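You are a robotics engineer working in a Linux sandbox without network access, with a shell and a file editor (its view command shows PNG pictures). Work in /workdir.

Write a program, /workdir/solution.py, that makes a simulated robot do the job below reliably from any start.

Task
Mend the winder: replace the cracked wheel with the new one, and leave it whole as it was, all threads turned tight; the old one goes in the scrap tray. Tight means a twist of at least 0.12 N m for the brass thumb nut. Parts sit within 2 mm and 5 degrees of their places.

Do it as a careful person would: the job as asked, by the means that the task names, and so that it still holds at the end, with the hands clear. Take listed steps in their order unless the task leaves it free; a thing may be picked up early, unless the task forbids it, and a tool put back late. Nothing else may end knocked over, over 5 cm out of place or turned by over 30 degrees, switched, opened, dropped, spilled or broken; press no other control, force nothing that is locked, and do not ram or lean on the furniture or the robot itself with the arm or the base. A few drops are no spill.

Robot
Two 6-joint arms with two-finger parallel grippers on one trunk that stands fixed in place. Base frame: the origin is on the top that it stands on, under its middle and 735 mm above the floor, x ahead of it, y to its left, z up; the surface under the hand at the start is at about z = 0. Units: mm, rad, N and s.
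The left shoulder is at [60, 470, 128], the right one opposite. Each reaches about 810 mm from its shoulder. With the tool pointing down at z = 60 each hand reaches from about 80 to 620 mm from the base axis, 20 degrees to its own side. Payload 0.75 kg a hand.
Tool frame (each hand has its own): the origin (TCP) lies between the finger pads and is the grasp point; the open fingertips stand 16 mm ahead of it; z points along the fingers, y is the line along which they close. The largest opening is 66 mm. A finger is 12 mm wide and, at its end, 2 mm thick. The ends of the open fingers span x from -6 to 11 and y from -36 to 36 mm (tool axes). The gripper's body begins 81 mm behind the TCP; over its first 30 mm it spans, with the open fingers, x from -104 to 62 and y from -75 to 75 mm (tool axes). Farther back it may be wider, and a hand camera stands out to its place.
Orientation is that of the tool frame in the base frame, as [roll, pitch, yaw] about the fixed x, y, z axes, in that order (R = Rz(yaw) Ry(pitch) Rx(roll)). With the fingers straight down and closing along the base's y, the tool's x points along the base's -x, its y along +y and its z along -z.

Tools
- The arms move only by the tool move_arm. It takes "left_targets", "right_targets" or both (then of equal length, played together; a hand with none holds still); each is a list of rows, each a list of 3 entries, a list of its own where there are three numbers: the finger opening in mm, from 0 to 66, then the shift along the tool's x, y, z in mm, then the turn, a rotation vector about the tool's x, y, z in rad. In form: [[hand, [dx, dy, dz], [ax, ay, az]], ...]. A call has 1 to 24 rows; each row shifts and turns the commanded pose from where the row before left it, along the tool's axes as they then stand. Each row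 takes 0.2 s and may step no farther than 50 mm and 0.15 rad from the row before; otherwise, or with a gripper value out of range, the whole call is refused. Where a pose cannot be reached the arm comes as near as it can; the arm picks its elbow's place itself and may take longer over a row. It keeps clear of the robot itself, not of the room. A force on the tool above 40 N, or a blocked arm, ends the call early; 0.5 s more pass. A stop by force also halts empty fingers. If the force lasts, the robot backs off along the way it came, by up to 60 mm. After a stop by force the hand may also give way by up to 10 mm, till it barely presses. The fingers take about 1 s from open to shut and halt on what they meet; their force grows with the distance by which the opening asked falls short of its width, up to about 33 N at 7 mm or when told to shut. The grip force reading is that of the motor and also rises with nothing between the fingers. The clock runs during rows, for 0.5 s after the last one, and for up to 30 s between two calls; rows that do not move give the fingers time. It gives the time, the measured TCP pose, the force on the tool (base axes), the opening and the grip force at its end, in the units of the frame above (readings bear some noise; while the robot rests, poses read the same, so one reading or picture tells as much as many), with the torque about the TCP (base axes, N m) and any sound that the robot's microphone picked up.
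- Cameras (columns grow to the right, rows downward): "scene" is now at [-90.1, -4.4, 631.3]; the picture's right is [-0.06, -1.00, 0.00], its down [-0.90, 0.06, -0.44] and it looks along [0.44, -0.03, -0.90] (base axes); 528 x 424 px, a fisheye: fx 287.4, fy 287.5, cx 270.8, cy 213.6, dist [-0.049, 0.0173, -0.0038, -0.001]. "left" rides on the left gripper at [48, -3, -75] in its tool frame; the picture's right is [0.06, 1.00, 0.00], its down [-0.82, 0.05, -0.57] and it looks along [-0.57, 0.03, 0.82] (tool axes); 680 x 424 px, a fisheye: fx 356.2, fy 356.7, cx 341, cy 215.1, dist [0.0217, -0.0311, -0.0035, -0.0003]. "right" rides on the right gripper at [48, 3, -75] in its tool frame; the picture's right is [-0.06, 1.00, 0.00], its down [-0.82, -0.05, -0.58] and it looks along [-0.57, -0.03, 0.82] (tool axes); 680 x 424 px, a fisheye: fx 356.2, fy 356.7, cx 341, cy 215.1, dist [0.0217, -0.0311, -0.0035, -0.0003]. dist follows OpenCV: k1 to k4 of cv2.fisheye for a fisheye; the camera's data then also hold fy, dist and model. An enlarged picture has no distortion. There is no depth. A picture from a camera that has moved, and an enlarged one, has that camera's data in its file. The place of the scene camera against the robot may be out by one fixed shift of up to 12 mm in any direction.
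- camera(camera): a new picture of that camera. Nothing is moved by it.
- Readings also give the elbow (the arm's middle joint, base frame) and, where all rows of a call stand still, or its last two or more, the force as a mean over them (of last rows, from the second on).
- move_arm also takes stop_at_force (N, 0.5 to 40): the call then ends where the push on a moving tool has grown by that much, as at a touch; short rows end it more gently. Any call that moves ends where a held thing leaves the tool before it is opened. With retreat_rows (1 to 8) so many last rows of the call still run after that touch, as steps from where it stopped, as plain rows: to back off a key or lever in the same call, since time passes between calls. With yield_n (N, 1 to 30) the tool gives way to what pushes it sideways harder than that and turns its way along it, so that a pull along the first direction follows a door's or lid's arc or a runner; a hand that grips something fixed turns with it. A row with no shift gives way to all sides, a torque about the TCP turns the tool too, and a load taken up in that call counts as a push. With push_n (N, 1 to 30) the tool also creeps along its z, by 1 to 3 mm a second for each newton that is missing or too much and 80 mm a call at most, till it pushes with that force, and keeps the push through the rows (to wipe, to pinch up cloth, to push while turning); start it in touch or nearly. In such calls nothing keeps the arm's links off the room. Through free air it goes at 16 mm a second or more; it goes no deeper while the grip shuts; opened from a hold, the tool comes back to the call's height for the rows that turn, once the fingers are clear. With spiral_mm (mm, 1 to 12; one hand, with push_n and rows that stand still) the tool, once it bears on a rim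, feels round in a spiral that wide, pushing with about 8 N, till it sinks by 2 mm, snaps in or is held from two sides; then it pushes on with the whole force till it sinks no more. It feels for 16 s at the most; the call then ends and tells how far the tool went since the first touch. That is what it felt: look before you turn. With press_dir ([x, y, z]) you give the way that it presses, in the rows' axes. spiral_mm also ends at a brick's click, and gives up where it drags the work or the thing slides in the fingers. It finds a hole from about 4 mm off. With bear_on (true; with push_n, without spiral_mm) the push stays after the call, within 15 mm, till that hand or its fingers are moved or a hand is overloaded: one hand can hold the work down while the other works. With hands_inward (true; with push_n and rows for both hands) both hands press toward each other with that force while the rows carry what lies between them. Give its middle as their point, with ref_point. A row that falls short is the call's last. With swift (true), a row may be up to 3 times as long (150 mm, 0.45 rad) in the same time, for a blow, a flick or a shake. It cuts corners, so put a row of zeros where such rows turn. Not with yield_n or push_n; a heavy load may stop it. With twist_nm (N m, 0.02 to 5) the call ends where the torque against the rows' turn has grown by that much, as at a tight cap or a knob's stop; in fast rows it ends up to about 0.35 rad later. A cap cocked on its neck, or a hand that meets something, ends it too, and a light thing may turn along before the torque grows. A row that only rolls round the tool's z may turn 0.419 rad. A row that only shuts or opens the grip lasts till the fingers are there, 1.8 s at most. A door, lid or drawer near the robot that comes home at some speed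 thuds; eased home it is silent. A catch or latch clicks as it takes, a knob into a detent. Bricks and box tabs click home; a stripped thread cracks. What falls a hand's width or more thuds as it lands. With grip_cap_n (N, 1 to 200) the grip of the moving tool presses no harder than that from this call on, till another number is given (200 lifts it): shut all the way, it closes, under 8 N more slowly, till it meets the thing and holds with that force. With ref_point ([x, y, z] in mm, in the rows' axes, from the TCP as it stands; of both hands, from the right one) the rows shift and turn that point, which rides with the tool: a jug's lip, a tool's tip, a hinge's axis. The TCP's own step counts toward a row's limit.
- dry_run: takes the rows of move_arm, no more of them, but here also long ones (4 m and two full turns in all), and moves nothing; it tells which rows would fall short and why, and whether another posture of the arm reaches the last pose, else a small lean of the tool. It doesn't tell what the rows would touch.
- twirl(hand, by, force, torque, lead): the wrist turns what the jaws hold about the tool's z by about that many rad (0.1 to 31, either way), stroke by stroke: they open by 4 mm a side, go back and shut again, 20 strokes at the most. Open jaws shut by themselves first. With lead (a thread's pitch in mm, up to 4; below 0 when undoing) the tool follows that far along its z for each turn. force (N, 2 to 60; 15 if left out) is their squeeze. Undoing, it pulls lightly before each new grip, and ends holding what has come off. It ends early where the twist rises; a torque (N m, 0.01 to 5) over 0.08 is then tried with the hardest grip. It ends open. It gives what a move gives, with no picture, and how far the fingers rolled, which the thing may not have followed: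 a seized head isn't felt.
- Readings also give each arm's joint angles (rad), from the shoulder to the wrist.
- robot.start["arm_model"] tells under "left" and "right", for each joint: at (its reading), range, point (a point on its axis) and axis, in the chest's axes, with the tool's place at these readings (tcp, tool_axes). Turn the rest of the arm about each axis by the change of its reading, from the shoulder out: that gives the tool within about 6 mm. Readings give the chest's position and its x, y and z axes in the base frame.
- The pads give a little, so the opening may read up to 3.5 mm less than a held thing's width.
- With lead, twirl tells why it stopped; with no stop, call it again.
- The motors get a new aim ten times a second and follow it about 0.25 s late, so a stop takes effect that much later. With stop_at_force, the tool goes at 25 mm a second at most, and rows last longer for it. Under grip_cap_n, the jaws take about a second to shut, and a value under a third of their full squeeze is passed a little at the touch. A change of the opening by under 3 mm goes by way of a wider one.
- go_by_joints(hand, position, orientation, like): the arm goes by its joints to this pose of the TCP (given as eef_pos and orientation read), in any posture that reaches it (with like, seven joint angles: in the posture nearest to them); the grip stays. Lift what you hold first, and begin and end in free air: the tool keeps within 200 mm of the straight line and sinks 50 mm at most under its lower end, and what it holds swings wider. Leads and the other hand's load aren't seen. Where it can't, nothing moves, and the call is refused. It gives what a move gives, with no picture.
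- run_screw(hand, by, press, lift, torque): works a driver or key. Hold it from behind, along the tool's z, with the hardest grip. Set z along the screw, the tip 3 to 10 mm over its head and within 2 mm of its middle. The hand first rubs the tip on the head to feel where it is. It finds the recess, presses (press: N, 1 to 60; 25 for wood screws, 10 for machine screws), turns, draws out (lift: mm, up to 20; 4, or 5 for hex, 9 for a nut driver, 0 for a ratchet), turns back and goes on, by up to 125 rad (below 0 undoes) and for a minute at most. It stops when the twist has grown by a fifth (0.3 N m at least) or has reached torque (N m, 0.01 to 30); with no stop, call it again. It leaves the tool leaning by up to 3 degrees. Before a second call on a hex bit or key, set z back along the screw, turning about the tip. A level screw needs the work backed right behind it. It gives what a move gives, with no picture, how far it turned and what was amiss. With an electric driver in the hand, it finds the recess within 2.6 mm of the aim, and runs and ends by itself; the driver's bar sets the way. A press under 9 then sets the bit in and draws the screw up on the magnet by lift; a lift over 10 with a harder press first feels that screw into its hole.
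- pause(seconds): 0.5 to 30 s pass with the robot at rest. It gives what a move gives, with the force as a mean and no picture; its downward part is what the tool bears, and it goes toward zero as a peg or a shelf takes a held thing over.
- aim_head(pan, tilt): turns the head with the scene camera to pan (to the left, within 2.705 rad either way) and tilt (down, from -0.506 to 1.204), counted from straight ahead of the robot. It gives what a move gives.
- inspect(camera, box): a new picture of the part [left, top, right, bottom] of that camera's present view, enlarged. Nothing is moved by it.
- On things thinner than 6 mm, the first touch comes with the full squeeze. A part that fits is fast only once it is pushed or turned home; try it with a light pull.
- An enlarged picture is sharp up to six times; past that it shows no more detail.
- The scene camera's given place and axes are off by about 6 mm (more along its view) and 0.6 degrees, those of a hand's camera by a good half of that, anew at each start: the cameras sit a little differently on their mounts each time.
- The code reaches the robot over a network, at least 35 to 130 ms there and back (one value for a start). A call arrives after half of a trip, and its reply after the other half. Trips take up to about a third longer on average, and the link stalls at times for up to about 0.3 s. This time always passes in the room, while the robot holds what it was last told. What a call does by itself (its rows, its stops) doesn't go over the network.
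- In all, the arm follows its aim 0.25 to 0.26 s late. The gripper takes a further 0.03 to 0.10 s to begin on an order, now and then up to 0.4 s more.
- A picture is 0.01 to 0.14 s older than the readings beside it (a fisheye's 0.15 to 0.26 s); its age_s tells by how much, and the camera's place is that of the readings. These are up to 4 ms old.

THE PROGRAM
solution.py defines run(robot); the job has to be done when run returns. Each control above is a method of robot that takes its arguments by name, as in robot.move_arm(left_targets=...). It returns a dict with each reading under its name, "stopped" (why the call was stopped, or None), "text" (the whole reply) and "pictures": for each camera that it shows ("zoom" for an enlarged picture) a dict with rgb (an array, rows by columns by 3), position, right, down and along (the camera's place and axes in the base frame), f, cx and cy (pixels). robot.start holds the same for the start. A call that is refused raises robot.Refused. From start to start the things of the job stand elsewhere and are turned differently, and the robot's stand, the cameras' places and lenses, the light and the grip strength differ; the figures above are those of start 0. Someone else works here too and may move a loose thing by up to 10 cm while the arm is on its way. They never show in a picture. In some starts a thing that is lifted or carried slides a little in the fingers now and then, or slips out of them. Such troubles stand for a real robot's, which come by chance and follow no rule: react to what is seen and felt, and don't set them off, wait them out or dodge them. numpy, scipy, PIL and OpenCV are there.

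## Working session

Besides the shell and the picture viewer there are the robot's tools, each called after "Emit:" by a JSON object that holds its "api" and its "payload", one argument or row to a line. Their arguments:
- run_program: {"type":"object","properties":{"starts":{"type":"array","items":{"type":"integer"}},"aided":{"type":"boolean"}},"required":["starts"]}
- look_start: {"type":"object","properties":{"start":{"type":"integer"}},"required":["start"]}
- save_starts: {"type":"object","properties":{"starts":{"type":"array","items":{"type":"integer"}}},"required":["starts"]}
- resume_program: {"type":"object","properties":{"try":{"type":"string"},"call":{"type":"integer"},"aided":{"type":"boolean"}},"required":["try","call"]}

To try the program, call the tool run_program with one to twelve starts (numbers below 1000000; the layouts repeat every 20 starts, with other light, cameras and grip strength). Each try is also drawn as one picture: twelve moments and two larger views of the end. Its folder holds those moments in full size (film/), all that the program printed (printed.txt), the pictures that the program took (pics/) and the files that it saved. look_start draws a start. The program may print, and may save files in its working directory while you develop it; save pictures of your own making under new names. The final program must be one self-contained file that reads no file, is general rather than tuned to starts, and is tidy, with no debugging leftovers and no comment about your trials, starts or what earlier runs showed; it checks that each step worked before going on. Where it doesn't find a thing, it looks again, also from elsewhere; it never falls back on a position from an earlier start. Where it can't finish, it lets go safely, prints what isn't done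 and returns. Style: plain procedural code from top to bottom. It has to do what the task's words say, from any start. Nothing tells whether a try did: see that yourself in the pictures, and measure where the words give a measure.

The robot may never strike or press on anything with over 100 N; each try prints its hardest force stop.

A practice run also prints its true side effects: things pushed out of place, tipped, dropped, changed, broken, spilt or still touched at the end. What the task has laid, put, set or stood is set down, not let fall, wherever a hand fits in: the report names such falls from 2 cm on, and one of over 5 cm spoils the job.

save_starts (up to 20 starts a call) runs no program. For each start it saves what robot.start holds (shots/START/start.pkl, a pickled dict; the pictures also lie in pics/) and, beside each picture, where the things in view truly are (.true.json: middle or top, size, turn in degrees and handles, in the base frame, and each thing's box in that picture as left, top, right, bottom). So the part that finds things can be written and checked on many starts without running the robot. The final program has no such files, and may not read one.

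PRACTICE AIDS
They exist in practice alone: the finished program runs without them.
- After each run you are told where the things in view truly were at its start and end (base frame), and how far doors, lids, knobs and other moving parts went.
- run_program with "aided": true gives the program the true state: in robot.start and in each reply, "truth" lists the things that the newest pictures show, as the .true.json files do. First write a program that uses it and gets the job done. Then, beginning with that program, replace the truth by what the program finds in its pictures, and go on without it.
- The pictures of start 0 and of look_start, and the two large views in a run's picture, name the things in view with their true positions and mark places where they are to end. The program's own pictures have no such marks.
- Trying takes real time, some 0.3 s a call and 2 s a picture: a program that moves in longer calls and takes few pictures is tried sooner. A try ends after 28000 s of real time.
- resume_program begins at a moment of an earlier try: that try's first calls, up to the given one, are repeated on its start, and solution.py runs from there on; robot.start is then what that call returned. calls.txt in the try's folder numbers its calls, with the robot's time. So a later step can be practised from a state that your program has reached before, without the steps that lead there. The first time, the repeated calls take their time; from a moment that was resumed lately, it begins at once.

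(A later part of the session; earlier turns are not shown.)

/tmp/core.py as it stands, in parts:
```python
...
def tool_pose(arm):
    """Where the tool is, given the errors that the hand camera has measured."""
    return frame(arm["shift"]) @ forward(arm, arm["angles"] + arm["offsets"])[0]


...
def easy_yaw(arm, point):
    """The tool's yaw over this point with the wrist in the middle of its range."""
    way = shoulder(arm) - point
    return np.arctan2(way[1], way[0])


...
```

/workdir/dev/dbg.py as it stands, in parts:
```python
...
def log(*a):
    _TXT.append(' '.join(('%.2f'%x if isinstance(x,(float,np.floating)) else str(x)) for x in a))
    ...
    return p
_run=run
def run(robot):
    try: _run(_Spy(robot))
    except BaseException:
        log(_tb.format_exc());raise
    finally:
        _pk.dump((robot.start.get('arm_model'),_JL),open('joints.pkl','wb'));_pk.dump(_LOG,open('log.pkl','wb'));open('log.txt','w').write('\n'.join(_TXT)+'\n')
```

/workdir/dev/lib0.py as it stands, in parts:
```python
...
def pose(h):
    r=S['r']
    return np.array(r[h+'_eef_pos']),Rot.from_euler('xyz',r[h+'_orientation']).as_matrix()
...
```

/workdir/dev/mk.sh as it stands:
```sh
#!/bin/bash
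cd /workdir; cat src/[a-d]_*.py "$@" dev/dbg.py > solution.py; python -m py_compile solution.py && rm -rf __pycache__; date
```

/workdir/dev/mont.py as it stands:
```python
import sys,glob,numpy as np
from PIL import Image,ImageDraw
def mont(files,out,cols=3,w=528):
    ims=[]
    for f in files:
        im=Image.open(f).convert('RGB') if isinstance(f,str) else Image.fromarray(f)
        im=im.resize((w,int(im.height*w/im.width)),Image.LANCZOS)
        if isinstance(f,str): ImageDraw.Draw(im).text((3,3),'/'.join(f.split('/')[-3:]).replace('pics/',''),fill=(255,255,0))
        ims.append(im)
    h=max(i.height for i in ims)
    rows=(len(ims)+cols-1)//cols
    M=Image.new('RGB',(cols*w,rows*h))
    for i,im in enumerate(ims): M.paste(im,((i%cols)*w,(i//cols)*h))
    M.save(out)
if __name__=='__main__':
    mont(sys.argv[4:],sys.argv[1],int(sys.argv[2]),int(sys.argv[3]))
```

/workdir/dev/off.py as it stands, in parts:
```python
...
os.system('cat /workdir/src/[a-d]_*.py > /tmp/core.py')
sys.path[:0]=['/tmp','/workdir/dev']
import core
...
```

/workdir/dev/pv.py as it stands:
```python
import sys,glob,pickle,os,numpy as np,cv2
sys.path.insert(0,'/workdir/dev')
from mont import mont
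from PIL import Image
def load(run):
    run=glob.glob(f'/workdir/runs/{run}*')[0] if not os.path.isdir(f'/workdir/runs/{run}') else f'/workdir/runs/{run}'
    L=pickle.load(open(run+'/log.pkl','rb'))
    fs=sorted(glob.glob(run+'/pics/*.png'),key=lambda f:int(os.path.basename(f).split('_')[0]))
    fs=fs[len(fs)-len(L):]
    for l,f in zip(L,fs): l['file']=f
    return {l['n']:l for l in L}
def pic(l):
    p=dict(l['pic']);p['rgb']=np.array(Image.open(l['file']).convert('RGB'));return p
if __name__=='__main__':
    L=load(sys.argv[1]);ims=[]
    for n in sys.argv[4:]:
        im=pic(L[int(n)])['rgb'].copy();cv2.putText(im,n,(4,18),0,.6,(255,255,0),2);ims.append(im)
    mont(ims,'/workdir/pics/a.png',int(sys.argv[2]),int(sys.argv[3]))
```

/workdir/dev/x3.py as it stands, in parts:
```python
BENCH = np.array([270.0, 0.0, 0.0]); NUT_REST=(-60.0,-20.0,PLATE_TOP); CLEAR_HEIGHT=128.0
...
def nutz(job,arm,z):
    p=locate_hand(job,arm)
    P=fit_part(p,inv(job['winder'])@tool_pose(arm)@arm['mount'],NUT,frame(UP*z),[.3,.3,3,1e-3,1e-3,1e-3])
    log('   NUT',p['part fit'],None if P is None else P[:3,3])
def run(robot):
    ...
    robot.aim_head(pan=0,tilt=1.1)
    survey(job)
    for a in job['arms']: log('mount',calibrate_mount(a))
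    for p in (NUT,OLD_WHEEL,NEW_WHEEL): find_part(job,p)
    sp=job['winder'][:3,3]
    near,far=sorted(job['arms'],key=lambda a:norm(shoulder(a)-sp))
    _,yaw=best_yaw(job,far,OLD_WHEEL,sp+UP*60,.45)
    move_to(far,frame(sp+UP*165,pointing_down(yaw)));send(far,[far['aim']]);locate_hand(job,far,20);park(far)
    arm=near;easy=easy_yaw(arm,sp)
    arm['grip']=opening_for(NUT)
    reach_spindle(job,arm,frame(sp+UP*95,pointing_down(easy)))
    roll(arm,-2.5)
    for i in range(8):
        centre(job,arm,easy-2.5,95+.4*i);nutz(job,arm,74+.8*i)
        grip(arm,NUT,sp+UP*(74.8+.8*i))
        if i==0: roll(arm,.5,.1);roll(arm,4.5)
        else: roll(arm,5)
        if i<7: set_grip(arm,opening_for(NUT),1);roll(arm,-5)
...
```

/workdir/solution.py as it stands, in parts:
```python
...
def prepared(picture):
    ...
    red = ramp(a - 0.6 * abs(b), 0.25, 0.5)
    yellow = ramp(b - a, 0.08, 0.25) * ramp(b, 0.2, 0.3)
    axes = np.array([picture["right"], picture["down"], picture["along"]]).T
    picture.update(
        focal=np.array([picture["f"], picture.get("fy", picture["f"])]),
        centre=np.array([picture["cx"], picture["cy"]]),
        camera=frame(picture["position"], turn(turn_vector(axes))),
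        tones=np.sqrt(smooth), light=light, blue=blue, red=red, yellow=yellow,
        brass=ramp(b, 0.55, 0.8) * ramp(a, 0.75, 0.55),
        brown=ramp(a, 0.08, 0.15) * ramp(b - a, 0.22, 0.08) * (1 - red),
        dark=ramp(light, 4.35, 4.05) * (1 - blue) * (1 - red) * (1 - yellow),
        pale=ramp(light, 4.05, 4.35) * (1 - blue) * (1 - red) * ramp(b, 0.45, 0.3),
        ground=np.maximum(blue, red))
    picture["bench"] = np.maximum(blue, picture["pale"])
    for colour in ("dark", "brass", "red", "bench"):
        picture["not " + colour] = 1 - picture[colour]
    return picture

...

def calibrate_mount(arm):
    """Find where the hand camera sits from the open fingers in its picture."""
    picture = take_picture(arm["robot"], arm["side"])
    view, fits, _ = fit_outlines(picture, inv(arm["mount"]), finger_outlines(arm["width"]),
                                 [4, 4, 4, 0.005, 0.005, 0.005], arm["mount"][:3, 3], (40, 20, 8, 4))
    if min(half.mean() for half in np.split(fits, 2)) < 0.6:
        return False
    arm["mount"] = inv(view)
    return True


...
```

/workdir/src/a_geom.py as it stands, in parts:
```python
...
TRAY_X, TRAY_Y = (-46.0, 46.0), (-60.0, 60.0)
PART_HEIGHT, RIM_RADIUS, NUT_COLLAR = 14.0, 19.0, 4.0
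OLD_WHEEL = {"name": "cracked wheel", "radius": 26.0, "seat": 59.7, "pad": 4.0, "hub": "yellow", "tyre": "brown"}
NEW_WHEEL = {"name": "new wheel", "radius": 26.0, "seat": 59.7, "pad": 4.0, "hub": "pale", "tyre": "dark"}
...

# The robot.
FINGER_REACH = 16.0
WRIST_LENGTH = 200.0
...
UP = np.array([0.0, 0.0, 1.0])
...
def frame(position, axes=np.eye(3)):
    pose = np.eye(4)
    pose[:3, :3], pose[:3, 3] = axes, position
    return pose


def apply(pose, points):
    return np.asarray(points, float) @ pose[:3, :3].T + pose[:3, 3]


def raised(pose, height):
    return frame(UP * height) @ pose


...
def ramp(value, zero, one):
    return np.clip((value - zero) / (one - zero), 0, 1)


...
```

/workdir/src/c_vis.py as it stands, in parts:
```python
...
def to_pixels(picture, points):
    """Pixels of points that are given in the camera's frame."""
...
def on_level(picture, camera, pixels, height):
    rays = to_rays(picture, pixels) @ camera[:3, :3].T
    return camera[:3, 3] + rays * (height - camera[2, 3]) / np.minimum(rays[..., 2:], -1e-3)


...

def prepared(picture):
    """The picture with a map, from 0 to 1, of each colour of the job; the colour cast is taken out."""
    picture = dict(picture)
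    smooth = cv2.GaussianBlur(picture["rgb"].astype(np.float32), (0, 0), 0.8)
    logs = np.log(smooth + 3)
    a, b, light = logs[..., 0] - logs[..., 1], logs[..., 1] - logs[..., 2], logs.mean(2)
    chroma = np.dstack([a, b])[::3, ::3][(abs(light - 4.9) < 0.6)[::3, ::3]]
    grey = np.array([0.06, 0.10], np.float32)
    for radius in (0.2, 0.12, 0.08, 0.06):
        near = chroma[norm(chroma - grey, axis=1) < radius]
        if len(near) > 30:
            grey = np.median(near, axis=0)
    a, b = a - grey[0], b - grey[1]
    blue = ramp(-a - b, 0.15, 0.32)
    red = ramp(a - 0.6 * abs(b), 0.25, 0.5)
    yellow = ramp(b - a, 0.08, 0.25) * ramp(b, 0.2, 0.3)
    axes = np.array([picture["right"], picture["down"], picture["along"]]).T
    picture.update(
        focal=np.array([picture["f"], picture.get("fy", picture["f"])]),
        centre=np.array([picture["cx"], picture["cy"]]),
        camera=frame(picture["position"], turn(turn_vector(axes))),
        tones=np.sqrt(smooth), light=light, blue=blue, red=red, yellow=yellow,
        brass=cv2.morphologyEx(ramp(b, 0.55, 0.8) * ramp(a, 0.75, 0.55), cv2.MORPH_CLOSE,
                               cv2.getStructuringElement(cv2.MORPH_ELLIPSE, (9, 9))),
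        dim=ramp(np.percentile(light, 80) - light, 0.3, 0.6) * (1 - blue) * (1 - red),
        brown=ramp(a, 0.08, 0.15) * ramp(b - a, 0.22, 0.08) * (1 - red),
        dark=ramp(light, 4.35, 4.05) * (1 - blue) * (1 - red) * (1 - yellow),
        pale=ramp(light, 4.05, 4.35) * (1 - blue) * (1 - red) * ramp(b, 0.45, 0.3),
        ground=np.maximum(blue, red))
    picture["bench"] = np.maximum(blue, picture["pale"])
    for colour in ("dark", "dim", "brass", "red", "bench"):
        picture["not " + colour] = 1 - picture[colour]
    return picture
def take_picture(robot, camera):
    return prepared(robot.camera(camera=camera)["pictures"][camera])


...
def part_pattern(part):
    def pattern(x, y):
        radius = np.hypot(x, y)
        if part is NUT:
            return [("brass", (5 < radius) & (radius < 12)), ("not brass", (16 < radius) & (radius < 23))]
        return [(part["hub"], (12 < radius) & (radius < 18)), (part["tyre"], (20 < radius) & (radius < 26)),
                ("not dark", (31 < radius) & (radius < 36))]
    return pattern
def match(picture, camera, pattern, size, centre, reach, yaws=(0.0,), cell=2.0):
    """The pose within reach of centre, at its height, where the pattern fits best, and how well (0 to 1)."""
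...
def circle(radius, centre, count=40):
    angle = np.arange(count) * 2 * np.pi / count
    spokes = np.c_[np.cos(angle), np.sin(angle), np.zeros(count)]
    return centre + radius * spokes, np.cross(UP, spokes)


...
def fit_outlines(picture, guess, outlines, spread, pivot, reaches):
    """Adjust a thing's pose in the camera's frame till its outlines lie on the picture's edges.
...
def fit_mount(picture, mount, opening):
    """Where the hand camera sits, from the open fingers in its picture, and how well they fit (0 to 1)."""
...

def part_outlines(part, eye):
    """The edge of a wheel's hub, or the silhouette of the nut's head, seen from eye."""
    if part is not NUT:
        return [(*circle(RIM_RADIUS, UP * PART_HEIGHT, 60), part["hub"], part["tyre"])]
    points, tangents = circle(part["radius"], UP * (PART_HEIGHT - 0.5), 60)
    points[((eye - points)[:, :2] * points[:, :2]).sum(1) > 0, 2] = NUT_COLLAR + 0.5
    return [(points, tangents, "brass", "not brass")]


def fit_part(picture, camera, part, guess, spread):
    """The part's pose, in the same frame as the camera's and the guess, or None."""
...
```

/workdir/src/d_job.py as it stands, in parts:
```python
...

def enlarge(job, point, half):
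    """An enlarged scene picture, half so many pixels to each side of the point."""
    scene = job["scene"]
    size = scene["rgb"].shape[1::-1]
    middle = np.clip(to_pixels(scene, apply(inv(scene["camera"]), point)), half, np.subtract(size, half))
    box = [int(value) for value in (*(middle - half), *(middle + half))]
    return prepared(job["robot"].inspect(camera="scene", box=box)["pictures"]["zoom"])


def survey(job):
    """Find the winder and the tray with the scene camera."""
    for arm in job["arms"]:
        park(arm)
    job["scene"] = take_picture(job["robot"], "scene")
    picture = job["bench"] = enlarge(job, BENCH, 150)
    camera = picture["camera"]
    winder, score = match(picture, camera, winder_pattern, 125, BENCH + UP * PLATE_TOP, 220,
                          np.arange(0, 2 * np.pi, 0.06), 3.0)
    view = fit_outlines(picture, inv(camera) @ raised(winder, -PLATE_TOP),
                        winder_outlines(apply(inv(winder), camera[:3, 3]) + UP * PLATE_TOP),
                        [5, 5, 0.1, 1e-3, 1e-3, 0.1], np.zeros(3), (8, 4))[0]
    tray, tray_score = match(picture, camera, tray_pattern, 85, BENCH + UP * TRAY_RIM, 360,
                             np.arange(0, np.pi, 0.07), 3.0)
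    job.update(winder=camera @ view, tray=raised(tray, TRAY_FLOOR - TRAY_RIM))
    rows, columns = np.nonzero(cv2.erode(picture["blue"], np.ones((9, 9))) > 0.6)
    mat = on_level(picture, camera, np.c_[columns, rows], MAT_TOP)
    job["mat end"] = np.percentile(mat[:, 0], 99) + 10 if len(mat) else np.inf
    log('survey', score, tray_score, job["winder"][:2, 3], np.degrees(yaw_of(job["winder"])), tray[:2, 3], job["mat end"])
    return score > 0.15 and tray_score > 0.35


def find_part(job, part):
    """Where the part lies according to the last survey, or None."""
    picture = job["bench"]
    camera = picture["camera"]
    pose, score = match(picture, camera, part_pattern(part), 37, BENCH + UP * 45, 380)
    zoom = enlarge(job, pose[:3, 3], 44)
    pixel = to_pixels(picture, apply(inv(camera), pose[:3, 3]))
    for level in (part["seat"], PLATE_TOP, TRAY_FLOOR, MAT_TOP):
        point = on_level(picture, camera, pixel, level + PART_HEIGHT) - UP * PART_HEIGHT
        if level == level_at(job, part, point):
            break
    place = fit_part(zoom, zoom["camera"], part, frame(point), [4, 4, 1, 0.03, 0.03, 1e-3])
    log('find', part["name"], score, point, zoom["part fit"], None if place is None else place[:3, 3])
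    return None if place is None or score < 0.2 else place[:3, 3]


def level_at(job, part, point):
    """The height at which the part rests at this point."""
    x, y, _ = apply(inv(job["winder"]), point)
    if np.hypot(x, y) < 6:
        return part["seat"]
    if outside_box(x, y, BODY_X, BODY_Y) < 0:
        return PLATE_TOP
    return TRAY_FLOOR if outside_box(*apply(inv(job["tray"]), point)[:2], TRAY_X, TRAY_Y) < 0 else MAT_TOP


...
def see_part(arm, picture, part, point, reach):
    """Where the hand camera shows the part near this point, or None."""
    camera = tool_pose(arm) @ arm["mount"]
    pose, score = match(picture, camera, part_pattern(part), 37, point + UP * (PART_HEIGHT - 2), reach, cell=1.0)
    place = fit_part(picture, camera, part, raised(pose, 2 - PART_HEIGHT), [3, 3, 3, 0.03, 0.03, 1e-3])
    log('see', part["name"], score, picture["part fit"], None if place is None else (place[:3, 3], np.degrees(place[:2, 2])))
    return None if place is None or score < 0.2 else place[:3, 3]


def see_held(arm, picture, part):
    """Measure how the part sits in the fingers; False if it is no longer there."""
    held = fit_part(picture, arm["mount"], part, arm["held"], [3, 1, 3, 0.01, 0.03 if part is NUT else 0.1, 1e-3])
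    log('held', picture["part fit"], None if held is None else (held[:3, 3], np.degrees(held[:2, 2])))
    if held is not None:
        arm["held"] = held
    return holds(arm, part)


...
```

View /workdir/pics/a.png

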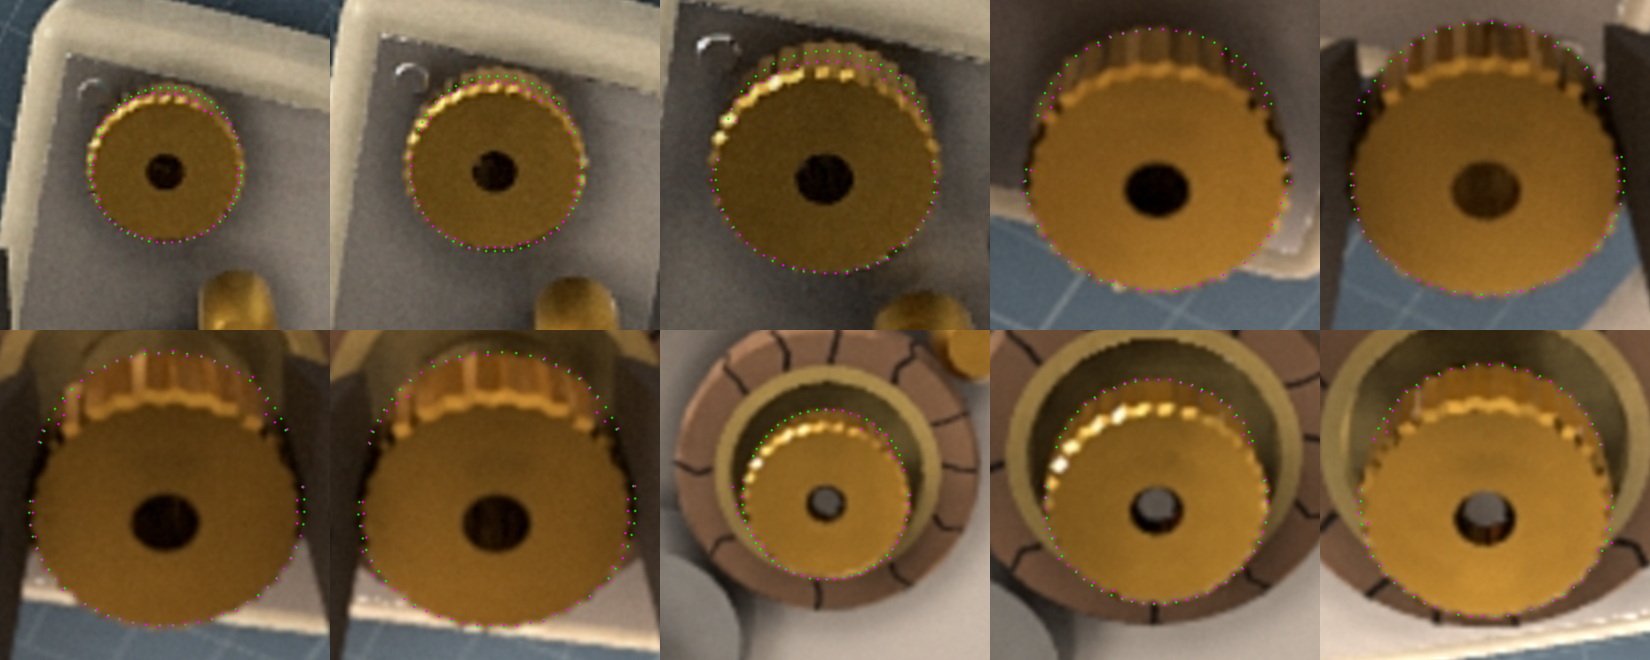

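```bash
cd /workdir && python - <<'E'
a=open('src/a_geom.py').read()
a=a.replace('''PART_HEIGHT, RIM_RADIUS, NUT_COLLAR = 14.0, 19.0, 4.0
''','''PART_HEIGHT = 14.0
''')
i=a.index('OLD_WHEEL = ');j=a.index('\n# The robot.')
a=a[:i]+'''# "edge" is a sharp circle on the part's top: its radius and the colours inside and outside it.
OLD_WHEEL = {"name": "cracked wheel", "radius": 26.0, "seat": 59.7, "pad": 4.0, "edge": (19.0, "yellow", "brown")}
NEW_WHEEL = {"name": "new wheel", "radius": 26.0, "seat": 59.7, "pad": 4.0, "edge": (19.0, "pale", "dark")}
NUT = {"name": "brass thumb nut", "radius": 13.0, "seat": 73.7, "pad": 0.5, "edge": (3.1, "not red", "brass")}
'''+a[j:]
open('src/a_geom.py','w').write(a)

c=open('src/c_vis.py').read()
c=c.replace('''        brass=cv2.morphologyEx(ramp(b, 0.55, 0.8) * ramp(a, 0.75, 0.55), cv2.MORPH_CLOSE,
                               cv2.getStructuringElement(cv2.MORPH_ELLIPSE, (9, 9))),
''','''        brass=ramp(b, 0.55, 0.8) * ramp(a, 0.75, 0.55),
''')
c=c.replace('def prepared(picture):','def prepared(picture, grey=None):')
c=c.replace('''    chroma = np.dstack([a, b])[::3, ::3][(abs(light - 4.9) < 0.6)[::3, ::3]]
    grey = np.array([0.06, 0.10], np.float32)
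    for radius in (0.2, 0.12, 0.08, 0.06):
        near = chroma[norm(chroma - grey, axis=1) < radius]
        if len(near) > 30:
            grey = np.median(near, axis=0)
''','''    if grey is None:
        chroma = np.dstack([a, b])[::3, ::3][(abs(light - 4.9) < 0.6)[::3, ::3]]
        grey = np.array([0.06, 0.10], np.float32)
        for radius in (0.2, 0.12, 0.08, 0.06):
            near = chroma[norm(chroma - grey, axis=1) < radius]
            if len(near) > 30:
                grey = np.median(near, axis=0)
''').replace("tones=np.sqrt(smooth), light=light,","grey=grey, tones=np.sqrt(smooth), light=light,")
c=c.replace('''    return prepared(robot.camera(camera=camera)["pictures"][camera])
''','''    return dict(prepared(robot.camera(camera=camera)["pictures"][camera]), robot=robot, source=camera)


def enlarged(picture, point, half):
    """A new picture of half so many pixels round this point of the camera's frame, and its camera in that frame."""
    middle = np.clip(to_pixels(picture, point), half, np.subtract(picture["rgb"].shape[1::-1], half)).astype(int)
    reply = picture["robot"].inspect(camera=picture["source"], box=np.r_[middle - half, middle + half].tolist())
    zoom = prepared(reply["pictures"]["zoom"], picture["grey"])
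    return zoom, inv(picture["camera"]) @ zoom["camera"]
''')
c=c.replace('''            return [("brass", (5 < radius) & (radius < 12)), ("not brass", (16 < radius) & (radius < 23))]
        return [(part["hub"], (12 < radius) & (radius < 18)), (part["tyre"], (20 < radius) & (radius < 26)),
''','''            return [("brass", (6 < radius) & (radius < 13)), ("not brass", (13 < radius) & (radius < 21))]
        rim, hub, tyre = part["edge"]
        return [(hub, (12 < radius) & (radius < rim - 1)), (tyre, (rim + 1 < radius) & (radius < 26)),
''')
i=c.index('def part_outlines')
c=c[:i]+'''def fit_part(picture, camera, part, guess, reach, spread):
    """The pose of a part that is within reach of the guess, in the frame of the camera's pose, or None."""
    view = inv(camera) @ guess
    height = 9.0 if part is NUT else PART_HEIGHT
    spot, score = match(picture, inv(view), part_pattern(part), 37, UP * height, reach, cell=1.0)
    view = view @ raised(spot, -height)
    original = picture
    original["part fit"] = score, 0
    if score < 0.15:
        return None
    if part is NUT or picture["source"] == "scene":
        picture, lens = enlarged(picture, apply(view, UP * PART_HEIGHT), picture["rgb"].shape[1] // 11)
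        camera, view = camera @ lens, inv(lens) @ view
    radius, inner, outer = part["edge"]
    scale = picture["f"] / norm(view[:3, 3])
    view, fits, _ = fit_outlines(picture, view, [(*circle(radius, UP * PART_HEIGHT, 60), inner, outer)], spread,
                                 UP * PART_HEIGHT / 2, np.geomspace(scale * min(0.7 * radius, 5), 3, 4))
    original["part fit"] = score, fits.mean()
    return camera @ view if fits.mean() > 0.55 else None


'''
open('src/c_vis.py','w').write(c)

d=open('src/d_job.py').read()
i=d.index('def enlarge(');j=d.index('def survey(')
d=d[:i]+'''def calibrate_mount(arm):
    arm["mount"], quality = fit_mount(take_picture(arm["robot"], arm["side"]), arm["mount"], arm["width"])
    return quality > 0.65


'''+d[j:]
d=d.replace('''    picture = job["bench"] = enlarge(job, BENCH, 150)
''','''    picture = job["bench"] = enlarged(job["scene"], apply(inv(job["scene"]["camera"]), BENCH), 150)[0]
''')
d=d.replace('''    zoom = enlarge(job, pose[:3, 3], 44)
''','')
d=d.replace('''on_level(picture, camera, pixel, level + PART_HEIGHT) - UP * PART_HEIGHT''','''on_level(picture, camera, pixel, level + 10) - UP * 10''').replace("np.hypot(x, y) < 6:","np.hypot(x, y) < 10:")
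d=d.replace('''fit_part(zoom, zoom["camera"], part, frame(point), [4, 4, 1, 0.03, 0.03, 1e-3])''','''fit_part(job["scene"], job["scene"]["camera"], part, frame(point), 8, [4, 4, 1, 0.03, 0.03, 1e-3])''').replace('zoom["part fit"]','np.array(job["scene"]["part fit"])')
i=d.index('    camera = tool_pose(arm) @ arm["mount"]\n    pose, score');j=d.index('def see_held')
d=d[:i]+'''    place = fit_part(picture, tool_pose(arm) @ arm["mount"], part, frame(point), reach, [3, 3, 3, 0.03, 0.03, 1e-3])
    log('see', part["name"], np.array(picture["part fit"]), *(() if place is None else (place[:3, 3], np.degrees(place[:2, 2]))))
    return None if place is None else place[:3, 3]


'''+d[j:]
d=d.replace('''arm["held"], [3, 1, 3, 0.01, 0.03 if part is NUT else 0.1, 1e-3])''','''arm["held"], 10, [3, 1, 3, 0.01, 0.1, 1e-3])''')
d=d.replace('''log('held', picture["part fit"], None if held is None else (held[:3, 3], np.degrees(held[:2, 2])))''','''log('held', np.array(picture["part fit"]), *(() if held is None else (held[:3, 3], np.degrees(held[:2, 2]))))''')
open('src/d_job.py','w').write(d)

x=open('dev/x3.py').read()
x=x.replace("frame(UP*z),[.3,.3,3,1e-3,1e-3,1e-3])","frame(UP*z),8,[3,3,3,.05,.05,1e-3])").replace("log('   NUT',p['part fit'],None if P is None else P[:3,3])","log('   NUT',np.array(p['part fit']),*(() if P is None else (P[:3,3],np.degrees(P[:2,2]))))")
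x=x.replace("    easy=easy_yaw(arm,sp)\n    lower_onto","    checkpoint(job,'nut held '+arm['side'])\n    easy=easy_yaw(arm,sp)\n    lower_onto")
open('dev/x3.py','w').write(x)
g=open('dev/dbg.py').read()
g=g.replace("_run=run\n","""def checkpoint(job,tag):
    def strip(d): return {k:v for k,v in d.items() if k not in('robot','scene','bench','reply')}
    j=strip(job);j['arms']=[strip(a) for a in job['arms']]
    _pk.dump(j,open('state%d.pkl'%_N[0],'wb'));log('CHECKPOINT',_N[0],tag)
_run=run
""")
open('dev/dbg.py','w').write(g)
E
dev/mk.sh dev/x3.py; nproc
```

```text
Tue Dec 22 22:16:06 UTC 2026
2
```

Emit:
{"api": "run_program", "payload": {
  "starts": [5,16,0,10,14,19],
  "aided": true
}}

```text
start 5: the program crashed; ended at 357 s after 309 calls; force stops 0; side effects: none; picture: runs/013_start5/film.png
truly, at the start (base frame, mm): bench winder middle [280.0, -15.0, 51.0], turned -75.0 degrees; new wheel middle [317.0, 186.0, 13.0], turned 75.0 degrees; brass thumb nut middle [271.0, -12.0, 81.0], turned -75.0 degrees; cracked wheel middle [271.0, -12.0, 66.0], turned -75.0 degrees; scrap top [295.0, -182.0, 10.0], turned -92.0 degrees; scrap tray middle [295.0, -182.0, 18.0], turned -92.0 degrees; winder project board middle [297.0, -7.0, 3.0], turned -92.0 degrees; winder leaflet middle [584.0, 9.0, 133.0], turned -87.0 degrees
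truly, at the end (base frame, mm): bench winder middle [266.0, -36.0, 51.0], turned -64.0 degrees; new wheel middle [256.0, -35.0, 66.0], turned -173.0 degrees; brass thumb nut middle [257.0, -35.0, 86.0], turned 130.0 degrees; cracked wheel middle [298.0, -183.0, 17.0], turned -95.0 degrees; scrap top [295.0, -184.0, 10.0], turned -91.0 degrees; winder project board middle [297.0, -7.0, 3.0], turned -92.0 degrees; scrap tray middle [295.0, -184.0, 18.0], turned -91.0 degrees; winder leaflet middle [584.0, 9.0, 133.0], turned -87.0 degrees
Traceback (most recent call last):
  File "solution.py", line 875, in run
    try: _run(_Spy(robot))
         ~~~~^^^^^^^^^^^^^
  File "solution.py", line 818, in run
    roll(arm,5);centre(job,arm,easy+2.5,97.5-.4*i);nutz(job,arm,79.2-.8*i)
                                                   ~~~~^^^^^^^^^^^^^^^^^^^
  File "solution.py", line 760, in nutz
    P=fit_part(p,inv(job['winder'])@tool_pose(arm)@arm['mount'],NUT,frame(UP*z),8,[3,3,3,.05,.05,1e-3])
  File "solution.py", line 495, in fit_part
    spot, score = match(picture, inv(view), part_pattern(part), 37, UP * height, reach, cell=1.0)
                  ~~~~~^^^^^^^^^^^^^^^^^^^^^^^^^^^^^^^^^^^^^^^^^^^^^^^^^^^^^^^^^^^^^^^^^^^^^^^^^^
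  File "solution.py", line 367, in match
    pixels = to_pixels(picture, apply(inv(camera), area))
  File "solution.py", line 260, in to_pixels
    if "dist" in picture:
       ^^^^^^^^^^^^^^^^^
TypeError: argument of type 'NoneType' is not iterable

start 16: the program crashed; ended at 165 s after 131 calls; force stops 0; side effects: sw wheel worn is still touched; picture: runs/013_start16/film.png
truly, at the start (base frame, mm): bench winder middle [368.0, 63.0, 51.0], turned -97.0 degrees; new wheel middle [244.0, 132.0, 13.0], turned -73.0 degrees; brass thumb nut middle [360.0, 69.0, 81.0], turned -97.0 degrees; cracked wheel middle [360.0, 69.0, 66.0], turned -97.0 degrees; scrap top [301.0, -146.0, 10.0], turned -95.0 degrees; scrap tray middle [301.0, -146.0, 18.0], turned -95.0 degrees; winder project board middle [312.0, 29.0, 3.0], turned -95.0 degrees; winder leaflet middle [597.0, -4.0, 133.0], turned -90.0 degrees
truly, at the end (base frame, mm): bench winder middle [367.0, 63.0, 51.0], turned -96.0 degrees; new wheel middle [244.0, 132.0, 13.0], turned -73.0 degrees; brass thumb nut middle [342.0, 125.0, 62.0], turned -113.0 degrees; cracked wheel middle [359.0, 68.0, 80.0], turned -97.0 degrees; scrap top [301.0, -146.0, 10.0], turned -95.0 degrees; winder project board middle [312.0, 29.0, 3.0], turned -95.0 degrees; scrap tray middle [301.0, -146.0, 18.0], turned -95.0 degrees; winder leaflet middle [597.0, -4.0, 133.0], turned -90.0 degrees
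Traceback (most recent call last):
  File "solution.py", line 875, in run
    try: _run(_Spy(robot))
         ~~~~^^^^^^^^^^^^^
  File "solution.py", line 792, in run
    move_to(arm,carrying_pose(arm,seat+UP*h,y0),4);see_held(arm,locate_hand(job,arm),OLD_WHEEL)
                                                   ~~~~~~~~^^^^^^^^^^^^^^^^^^^^^^^^^^^^^^^^^^^^
  File "solution.py", line 597, in see_held
    held = fit_part(picture, arm["mount"], part, arm["held"], 10, [3, 1, 3, 0.01, 0.1, 1e-3])
  File "solution.py", line 495, in fit_part
    spot, score = match(picture, inv(view), part_pattern(part), 37, UP * height, reach, cell=1.0)
                  ~~~~~^^^^^^^^^^^^^^^^^^^^^^^^^^^^^^^^^^^^^^^^^^^^^^^^^^^^^^^^^^^^^^^^^^^^^^^^^^
  File "solution.py", line 367, in match
    pixels = to_pixels(picture, apply(inv(camera), area))
  File "solution.py", line 260, in to_pixels
    if "dist" in picture:
       ^^^^^^^^^^^^^^^^^
TypeError: argument of type 'NoneType' is not iterable

start 0: the program crashed; ended at 295 s after 285 calls; force stops 0; side effects: sw wheel is still touched; sw nut is still touched; picture: runs/013_start0/film.png
truly, at the start (base frame, mm): bench winder middle [283.0, 26.0, 51.0], turned -97.0 degrees; new wheel middle [173.0, 24.0, 13.0], turned 79.0 degrees; brass thumb nut middle [275.0, 32.0, 81.0], turned -97.0 degrees; cracked wheel middle [275.0, 32.0, 66.0], turned -97.0 degrees; scrap top [333.0, 209.0, 10.0], turned -169.0 degrees; scrap tray middle [333.0, 209.0, 18.0], turned -169.0 degrees; winder leaflet middle [528.0, 82.0, 133.0], turned -87.0 degrees; winder project board middle [251.0, 50.0, 3.0], turned -91.0 degrees
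truly, at the end (base frame, mm): bench winder middle [307.0, 37.0, 57.0], turned -120.0 degrees; new wheel middle [303.0, 44.0, 72.0], turned -111.0 degrees; brass thumb nut middle [302.0, 43.0, 92.0], turned 110.0 degrees; cracked wheel middle [336.0, 210.0, 17.0], turned -48.0 degrees; scrap top [333.0, 210.0, 10.0], turned -169.0 degrees; winder project board middle [251.0, 51.0, 3.0], turned -91.0 degrees; scrap tray middle [333.0, 210.0, 18.0], turned -169.0 degrees; winder leaflet middle [528.0, 82.0, 133.0], turned -87.0 degrees
Traceback (most recent call last):
  File "solution.py", line 875, in run
    try: _run(_Spy(robot))
         ~~~~^^^^^^^^^^^^^
  File "solution.py", line 815, in run
    nutz(job,arm,79.2-.8*i)
    ~~~~^^^^^^^^^^^^^^^^^^^
  File "solution.py", line 760, in nutz
    P=fit_part(p,inv(job['winder'])@tool_pose(arm)@arm['mount'],NUT,frame(UP*z),8,[3,3,3,.05,.05,1e-3])
  File "solution.py", line 495, in fit_part
    spot, score = match(picture, inv(view), part_pattern(part), 37, UP * height, reach, cell=1.0)
                  ~~~~~^^^^^^^^^^^^^^^^^^^^^^^^^^^^^^^^^^^^^^^^^^^^^^^^^^^^^^^^^^^^^^^^^^^^^^^^^^
  File "solution.py", line 367, in match
    pixels = to_pixels(picture, apply(inv(camera), area))
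  File "solution.py", line 260, in to_pixels
    if "dist" in picture:
       ^^^^^^^^^^^^^^^^^
TypeError: argument of type 'NoneType' is not iterable

start 10: the program crashed; ended at 400 s after 355 calls; force stops 0; side effects: none; picture: runs/013_start10/film.png
truly, at the start (base frame, mm): bench winder middle [302.0, -51.0, 51.0], turned -129.0 degrees; new wheel middle [254.0, 155.0, 13.0], turned -159.0 degrees; brass thumb nut middle [299.0, -42.0, 81.0], turned -129.0 degrees; cracked wheel middle [299.0, -42.0, 66.0], turned -129.0 degrees; scrap top [328.0, -235.0, 10.0], turned -88.0 degrees; winder project board middle [316.0, -61.0, 3.0], turned -88.0 degrees; scrap tray middle [328.0, -235.0, 18.0], turned -88.0 degrees; winder leaflet middle [594.0, -95.0, 133.0], turned -90.0 degrees
truly, at the end (base frame, mm): bench winder middle [325.0, -45.0, 51.0], turned -124.0 degrees; new wheel middle [321.0, -37.0, 66.0], turned 100.0 degrees; brass thumb nut middle [321.0, -36.0, 86.0], turned 125.0 degrees; cracked wheel middle [323.0, -234.0, 17.0], turned -130.0 degrees; scrap top [326.0, -236.0, 10.0], turned -88.0 degrees; winder project board middle [313.0, -61.0, 3.0], turned -87.0 degrees; scrap tray middle [326.0, -236.0, 18.0], turned -88.0 degrees; winder leaflet middle [594.0, -95.0, 133.0], turned -90.0 degrees; folded pink t-shirt middle [190.0, 695.0, 31.0], turned -89.0 degrees; folded pink t-shirt middle [200.0, 699.0, 10.0], turned -91.0 degrees
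Traceback (most recent call last):
  File "solution.py", line 875, in run
    try: _run(_Spy(robot))
         ~~~~^^^^^^^^^^^^^
  File "solution.py", line 818, in run
    roll(arm,5);centre(job,arm,easy+2.5,97.5-.4*i);nutz(job,arm,79.2-.8*i)
                                                   ~~~~^^^^^^^^^^^^^^^^^^^
  File "solution.py", line 760, in nutz
    P=fit_part(p,inv(job['winder'])@tool_pose(arm)@arm['mount'],NUT,frame(UP*z),8,[3,3,3,.05,.05,1e-3])
  File "solution.py", line 495, in fit_part
    spot, score = match(picture, inv(view), part_pattern(part), 37, UP * height, reach, cell=1.0)
                  ~~~~~^^^^^^^^^^^^^^^^^^^^^^^^^^^^^^^^^^^^^^^^^^^^^^^^^^^^^^^^^^^^^^^^^^^^^^^^^^
  File "solution.py", line 367, in match
    pixels = to_pixels(picture, apply(inv(camera), area))
  File "solution.py", line 260, in to_pixels
    if "dist" in picture:
       ^^^^^^^^^^^^^^^^^
TypeError: argument of type 'NoneType' is not iterable

start 14: the program ran to its end; ended at 397 s after 361 calls; force stops 0; side effects: none; picture: runs/013_start14/film.png
truly, at the start (base frame, mm): bench winder middle [230.0, -58.0, 51.0], turned -91.0 degrees; new wheel middle [212.0, 134.0, 13.0], turned 148.0 degrees; brass thumb nut middle [222.0, -53.0, 81.0], turned -91.0 degrees; cracked wheel middle [222.0, -53.0, 66.0], turned -91.0 degrees; scrap top [370.0, -35.0, 10.0], turned 82.0 degrees; scrap tray middle [370.0, -35.0, 18.0], turned 82.0 degrees; winder project board middle [278.0, -75.0, 3.0], turned -89.0 degrees; winder leaflet middle [562.0, -111.0, 133.0], turned -93.0 degrees
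truly, at the end (base frame, mm): bench winder middle [230.0, -59.0, 51.0], turned -91.0 degrees; new wheel middle [222.0, -54.0, 66.0], turned 47.0 degrees; brass thumb nut middle [222.0, -54.0, 81.0], turned 38.0 degrees; cracked wheel middle [371.0, -34.0, 17.0], turned -105.0 degrees; scrap top [370.0, -35.0, 10.0], turned 82.0 degrees; winder project board middle [278.0, -75.0, 3.0], turned -89.0 degrees; scrap tray middle [370.0, -35.0, 18.0], turned 82.0 degrees; winder leaflet middle [562.0, -111.0, 133.0], turned -93.0 degrees; folded pink t-shirt middle [190.0, 695.0, 31.0], turned -89.0 degrees

start 19: the program crashed; ended at 186 s after 150 calls; force stops 0; side effects: none; picture: runs/013_start19/film.png
truly, at the start (base frame, mm): bench winder middle [236.0, -10.0, 51.0], turned -86.0 degrees; new wheel middle [198.0, 214.0, 12.0], turned 170.0 degrees; brass thumb nut middle [228.0, -6.0, 81.0], turned -86.0 degrees; cracked wheel middle [228.0, -6.0, 66.0], turned -86.0 degrees; scrap top [229.0, -212.0, 10.0], turned -93.0 degrees; winder leaflet middle [520.0, 46.0, 133.0], turned -90.0 degrees; scrap tray middle [229.0, -212.0, 18.0], turned -93.0 degrees; winder project board middle [234.0, -37.0, 3.0], turned -93.0 degrees
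truly, at the end (base frame, mm): bench winder middle [236.0, -11.0, 51.0], turned -85.0 degrees; new wheel middle [198.0, 214.0, 12.0], turned 170.0 degrees; brass thumb nut middle [205.0, 54.0, 62.0], turned -63.0 degrees; cracked wheel middle [227.0, -212.0, 17.0], turned -98.0 degrees; scrap top [229.0, -212.0, 10.0], turned -93.0 degrees; scrap tray middle [229.0, -212.0, 18.0], turned -93.0 degrees; winder project board middle [234.0, -37.0, 3.0], turned -93.0 degrees; winder leaflet middle [520.0, 46.0, 133.0], turned -90.0 degrees
Traceback (most recent call last):
  File "solution.py", line 875, in run
    try: _run(_Spy(robot))
         ~~~~^^^^^^^^^^^^^
  File "solution.py", line 797, in run
    arm,lean,y0,y1=plan_transfer(job,NEW_WHEEL,pt,seat)
                   ~~~~~~~~~~~~~^^^^^^^^^^^^^^^^^^^^^^^
  File "solution.py", line 646, in plan_transfer
    ends = [best_yaw(job, arm, part, point, lean) for point in (source, target)]
            ~~~~~~~~^^^^^^^^^^^^^^^^^^^^^^^^^^^^^
  File "solution.py", line 632, in best_yaw
    easy = easy_yaw(arm, point)
  File "solution.py", line 166, in easy_yaw
    way = shoulder(arm) - point
          ~~~~~~~~~~~~~~^~~~~~~
TypeError: unsupported operand type(s) for -: 'float' and 'NoneType'
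```

```bash
cd /workdir; sed -i 's/log(_tb.format_exc());raise/log(_tb.format_exc());print("CRASH",_tb.format_exc().splitlines()[-1])/' dev/dbg.py; cat > dev/lg.sh <<'E'
#!/bin/bash
# lg.sh RUN FROM_PATTERN COUNT
awk -v p="$2" 'f||$0~p{f=1;print}' /workdir/runs/$1/log.txt | grep -v "\(cam\|ins\) \(left\|right\|scene\)$" | sed 's/  */ /g; s/\[ /[/g; s/ \]/]/g; s/,//g' | cut -c1-${4:-140} | head -$3
E
chmod +x dev/lg.sh; dev/lg.sh 013_start5 CHECKPOINT 48
```

```text
CHECKPOINT 242 nut held left
 #243 290.90 7r g17 [-0.6 -3.9 -58.9] L [233.7 47.1 123.4] F [0.4 -0.2 -3.6] Tz 0.07 w 24.80 32.70 
 #244 296.40 24r g17 [-26.1 -39.5 0.7] L [264.5 -3.5 132.8] F [-4.3 8.6 -2.5] Tz -0.07 w 24.80 32.20 
 #245 298.10 5r g17 [3.3 -3.9 -0.1] L [267.9 -8.1 132.7] F [-4.3 8.8 -3.3] Tz -0.07 w 24.80 32.80 
 #246 cam left brass(269 -10 117 103 3)
 loc 94 [0.5 0.5 0.4] tcp [-1.8 -1.9 131.3] tilt [-2.9 0.8] yaw -27 jump [-2.3 0.8 -0.8]
held [0.93 0.65] [0.35 0.06 19.57] [0.77 0.55]
 part at [-2.48 -1.82 111.72] [3.38 -1.61]
 #248 300.20 5r g17 [-0.5 -2.9 12.2] L [270.6 -11.3 110.1] F [4.4 -10.1 0.0] Tz 0.10 w 24.80 32.90 
 #249 cam left brass(271 -14 94 104 1)
 loc 96 [0.4 0.3 0.2] tcp [2. 0.5 108.7] tilt [-0. -1.4] yaw -26 jump [0.8 -0.2 0.6]
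held [0.88 0.72] [0.88 0.03 19.07] [-0.19 0.45]
 part at [2.78 -0.37 89.67] [-0.34 1.12]
 #251 301.50 1r g17 [-2.4 1.1 3.2] L [270.4 -8.1 109.2] F [0.5 -1.5 -1.1] Tz 0.03 w 24.80 32.20 
 #252 302.30 1r g17 [1.9 0.4 -0.9] L [269.3 -8.7 109.5] F [1.6 -1.6 -1.5] Tz 0.09 w 24.80 32.70 
 #253 303.20 1r g17 [-0.4 -1.2 -0.] L [270.8 -9.1 109.6] F [1.8 -4.2 -1.0] Tz -0.10 w 24.80 33.10 
 #254 304.00 1r g17 [-0.6 1.9 0.7] L [269.8 -8.9 109.1] F [4.2 -7.1 -0.4] Tz -0.08 w 24.80 33.00 
 #255 306.90 11r g17 [-0.9 -1.4 15.2] L [269.7 -8.8 102.5] F [2.0 -5.7 4.7] Tz 0.02 w 24.80 32.90 
 #256 cam left brass(271 -12 87 103 0)
 loc 93 [0.4 0.3 0.2] tcp [-0.4 0.5 101.4] tilt [-0.3 -1.6] yaw -26 jump [0.3 -0.2 0.3]
held [0.86 0.9] [0.72 0.25 19.28] [0.74 0.34]
 part at [0.02 -0.61 82.17] [0.85 0.97]
 #258 308.20 1r g17 [0.4 -0.8 -4.3] L [269.7 -8.8 102.5] F [0.9 -4.8 1.0] Tz 0.05 w 24.80 32.80 
 #259 309.90 5r g17 [-0.9 0. 7.4] L [269.7 -8.7 102.4] F [-1.6 -0.9 4.7] Tz 0.10 w 24.80 32.90 
 loc 94 [0.4 0.3 0.2] tcp [-0.5 0.7 101.5] tilt [0. -1.7] yaw -26 jump [0.2 0. 0.2]
held [0.86 0.82] [0.4 0.27 19.56] [1.39 0.24]
 part at [-0.2 -0.35 81.97] [1.1 0.91]
 #262 313.00 10r g17 [-1. -0.9 13.9] L [269.7 -8.7 102.3] F [-5.3 8.4 14.5] Tz 0.06 w 24.80 32.40 
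 #263 cam left brass(271 -12 86 103 0)
 loc 95 [0.4 0.3 0.2] tcp [-0.4 0.7 101.4] tilt [-0. -1.7] yaw -26 jump [0. -0. 0.]
held [0.86 0.77] [0.17 0.29 19.66] [1.94 0.15]
 part at [-0.4 -0.23 81.81] [1.7 0.75]
 #265 314.70 3r g17 [-0.1 -0.3 3.4] L [269.8 -9.6 100.5] F [-5.5 8.9 15.6] Tz 0.06 w 24.60 31.90 
 #266 cam left brass(271 -12 86 98 0)
 loc 94 [0.4 0.3 0.2] tcp [0.1 0.4 99.8] tilt [-0.2 -1.7] yaw -26 jump [-0.2 0.4 0.2]
held [0.87 0.98] [0.07 0.41 16.69] [0.84 0.23]
 part at [-0.1 -0.45 83.17] [0.85 1.12]
 #268 316.60 4r g17 [-1.7 0.5 5.6] L [269.8 -10.1 97.7] F [-1.2 0.0 18.3] Tz -0.01 w 24.30 31.20 
 #269 cam left brass(271 -12 86 96 0)
 loc 93 [0.4 0.3 0.2] tcp [0.7 -0. 96.8] tilt [0.3 -1.6] yaw -26 jump [-0.3 -0.2 -0.3]
held [0.86 0.72] [-1.48 0.4 15.4] [3.03 0.2]
 part at [-0.73 -0.16 81.36] [2.29 0.06]
 #271 317.90 1r g17 [1.1 -0.8 0.4] L [269.8 -10.1 97.5] F [-3.3 5.0 16.0] Tz -0.06 w 24.30 30.80 
 #272 318.80 1r g17 [-0.9 -0.8 -3.] L [269.6 -10.1 96.5] F [-1.1 -1.0 15.7] Tz 0.13 w 24.10 30.60 
 #273 319.90 1r g17 [0.4 -0.5 3.3] L [269.5 -10.3 95.8] F [-4.9 5.5 16.3] Tz 0.04 w 24.10 31.10 
 #274 320.70 1r g17 [0.3 -0.8 -0.8] L [269.5 -10.4 95.5] F [-5.9 7.5 13.9] Tz 0.10 w 24.10 31.10 
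 #275 321.60 1r g17 [-0.8 -0.3 0.3] L [269.5 -10.5 95.5] F [-3.2 4.6 15.0] Tz 0.06 w 24.10 30.40 
 #276 322.40 1r g17 [-0.4 -0.5 0.] L [269.5 -10.5 95.4] F [-3.5 4.3 15.2] Tz 0.09 w 24.10 30.10 
```

```bash
cd /workdir && dev/lg.sh 013_start14 CHECKPOINT 300 | grep "NUT\|part at\|held\|brass\|13r g17" | head -60; dev/lg.sh 013_start14 CHECKPOINT 300 | grep "2r g17 \[0. 0. 0.\]" | awk '{for(i=1;i<=NF;i++) if($i=="Tz") printf "%s ",$(i+1)}'
```

```text
CHECKPOINT 194 nut held right
 #197 cam right brass(223 -53 123 32 3)
held [0.92 0.8] [0.46 0.1 17.47] [0.55 0.08]
 part at [-0.93 0.62 118.33] [-1.59 2.28]
 #200 cam right brass(224 -54 94 33 0)
held [0.92 0.88] [0.73 0.03 16.99] [-0.03 0.06]
 part at [0.68 2.47 90.75] [0.12 -0.51]
 #204 cam right bench(230 -58 51 -90 0) brass(222 -53 87 32 0)
held [0.92 0.83] [0.22 0. 17.82] [0.85 0.16]
 part at [-0.41 0.29 81.71] [0.32 0.9]
 #216 cam right brass(222 -53 87 33 0) cracked(371 -34 17 -105 0)
held [0.93 0.87] [0.13 0.01 17.83] [1.75 0.17]
 part at [-0.16 0.18 81.63] [-0.25 0.93]
held [0.92 0.9] [0.14 -0. 17.85] [1.81 0.24]
 part at [-0.17 0.15 81.63] [-0.22 0.99]
 #222 cam right brass(222 -53 86 33 0)
held [0.92 0.78] [0.12 0.01 17.89] [1.71 0.26]
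 part at [-0.12 0.18 81.58] [-0.12 0.92]
held [0.93 0.82] [-0.13 0.01 17.5] [2.26 0.25]
 part at [-0.03 -0.02 81.45] [-0.34 1.34]
held [0.93 0.77] [-0.28 -0.01 16.24] [2.52 0.28]
 part at [-0.12 -0.04 81.44] [-0.39 1.57]
held [0.93 0.72] [-0.4 -0.01 14.55] [2.08 0.23]
 part at [-0.07 0.04 81.39] [-0.15 1.21]
held [0.92 0.68] [-0.59 -0.09 11.85] [2.14 0.24]
 part at [-0.18 0.06 81.52] [-0.31 1.28]
 #236 268.70 13r g17 [0. 0. 0.] R [221.4 -53.6 89.6] F [0.6 -3.9 14.4] Tz 0.08 w 24.70 31.80 
 #237 cam right brass(222 -53 86 107 0)
 NUT [0.9 0.43]
 NUT [0.95 0.77] [-0.01 0.21 80.72] [-0.89 0.85]
 #250 285.10 13r g17 [0. 0. 0.] R [221.8 -53.4 96.7] F [0.4 2.2 -0.4] Tz 0.06 w 24.10 33.30 
 #251 cam right bench(230 -58 51 -91 0) brass(222 -53 85 -178 0)
 NUT [0.92 0.43]
 NUT [0.95 0.97] [-0.35 0.8 80.82] [-0.12 -0.11]
 #259 295.20 13r g17 [0. 0. 0.] R [222.2 -53.9 97.0] F [0.1 0.3 0.2] Tz 0.06 w 24.90 32.30 
 #260 cam right bench(231 -58 51 -91 0) brass(223 -53 84 -104 0)
 NUT [0.93 0.77] [-0.52 0.11 79.27] [-1. 0.33]
 NUT [0.95 0.82] [-0.22 0.36 79.31] [-0. 0.88]
 #278 313.50 13r g17 [0. 0. 0.] R [222.2 -53.0 95.8] F [0.2 -1.0 0.1] Tz 0.06 w 24.10 32.00 
 #279 cam right brass(223 -53 83 -28 0)
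 NUT [0.93 0.97] [-1.13 -0.08 79.28] [-0.57 0.18]
 NUT [0.95 1.] [-0.67 -0.05 79.03] [-0.33 0.85]
 #288 324.50 13r g17 [0. 0. 0.] R [222.3 -53.7 95.0] F [-0.1 1.3 0.1] Tz 0.05 w 24.90 32.60 
 #289 cam right brass(223 -53 83 48 0)
 NUT [0.93 0.97] [-0.8 0. 78.16] [-1.24 0.01]
 NUT [0.95 0.73] [-0.21 0.19 77.59] [-0.98 0.81]
 #297 334.50 13r g17 [0. 0. 0.] R [222.0 -53.5 94.6] F [-0.5 -2.5 0.0] Tz 0.01 w 24.10 32.10 
 #298 cam right brass(223 -53 82 122 0)
 NUT [0.93 0.97] [-1.06 -0.14 77.56] [-0.81 -0.32]
 NUT [0.94 0.97] [-0.39 0.62 77.47] [-0.58 0.85]
 #332 cam right bench(230 -59 51 -91 0) brass(223 -53 81 -164 0)
 NUT [0.92 0.77] [-0.83 -0.33 76.34] [-0.65 0.48]
 NUT [0.95 0.82] [-0.24 0.45 76.21] [-0.38 0.66]
 #354 cam right new(222 -54 66 47 0) brass(222 -54 81 38 0) cracked(371 -34 17 -105 0)
 NUT [0.92 0.92] [0.69 -0.96 76.14] [-0.11 -0.3]
0.08 0.05 0.10 0.03 0.07 0.05 0.07 0.06 0.09 0.08 0.06 0.08 0.05 0.12 0.12 0.04 0.08 0.12 0.16 0.07 0.12 0.06 0.09 0.09 0.05 0.07 0.09 0.10 0.12 0.09 0.07 0.10 0.05 0.04 0.09 0.10 0.13 0.17 0.31 
```

```bash
cd /workdir && cat > /tmp/t4.py <<'E'
sys=__import__('sys');sys.path.insert(0,'/workdir/dev')
from off import *
ims=[]
for run in('013_start5','013_start14','013_start0','013_start10'):
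    L=load(run);Z=[n for n in L if L[n]['zoom'] and L[n]['cam']!='scene']
    for n in [Z[i] for i in(0,7,10,12,15,16,18)]:
        im=pic(L[n])['rgb'][190:490,190:490].copy();cv2.putText(im,run[9:]+':%d'%n,(4,18),0,.6,(255,255,255),2);ims.append(im)
mont(ims,'/workdir/pics/a.png',7,230)
E
python /tmp/t4.py
```

```text
(no output)
```

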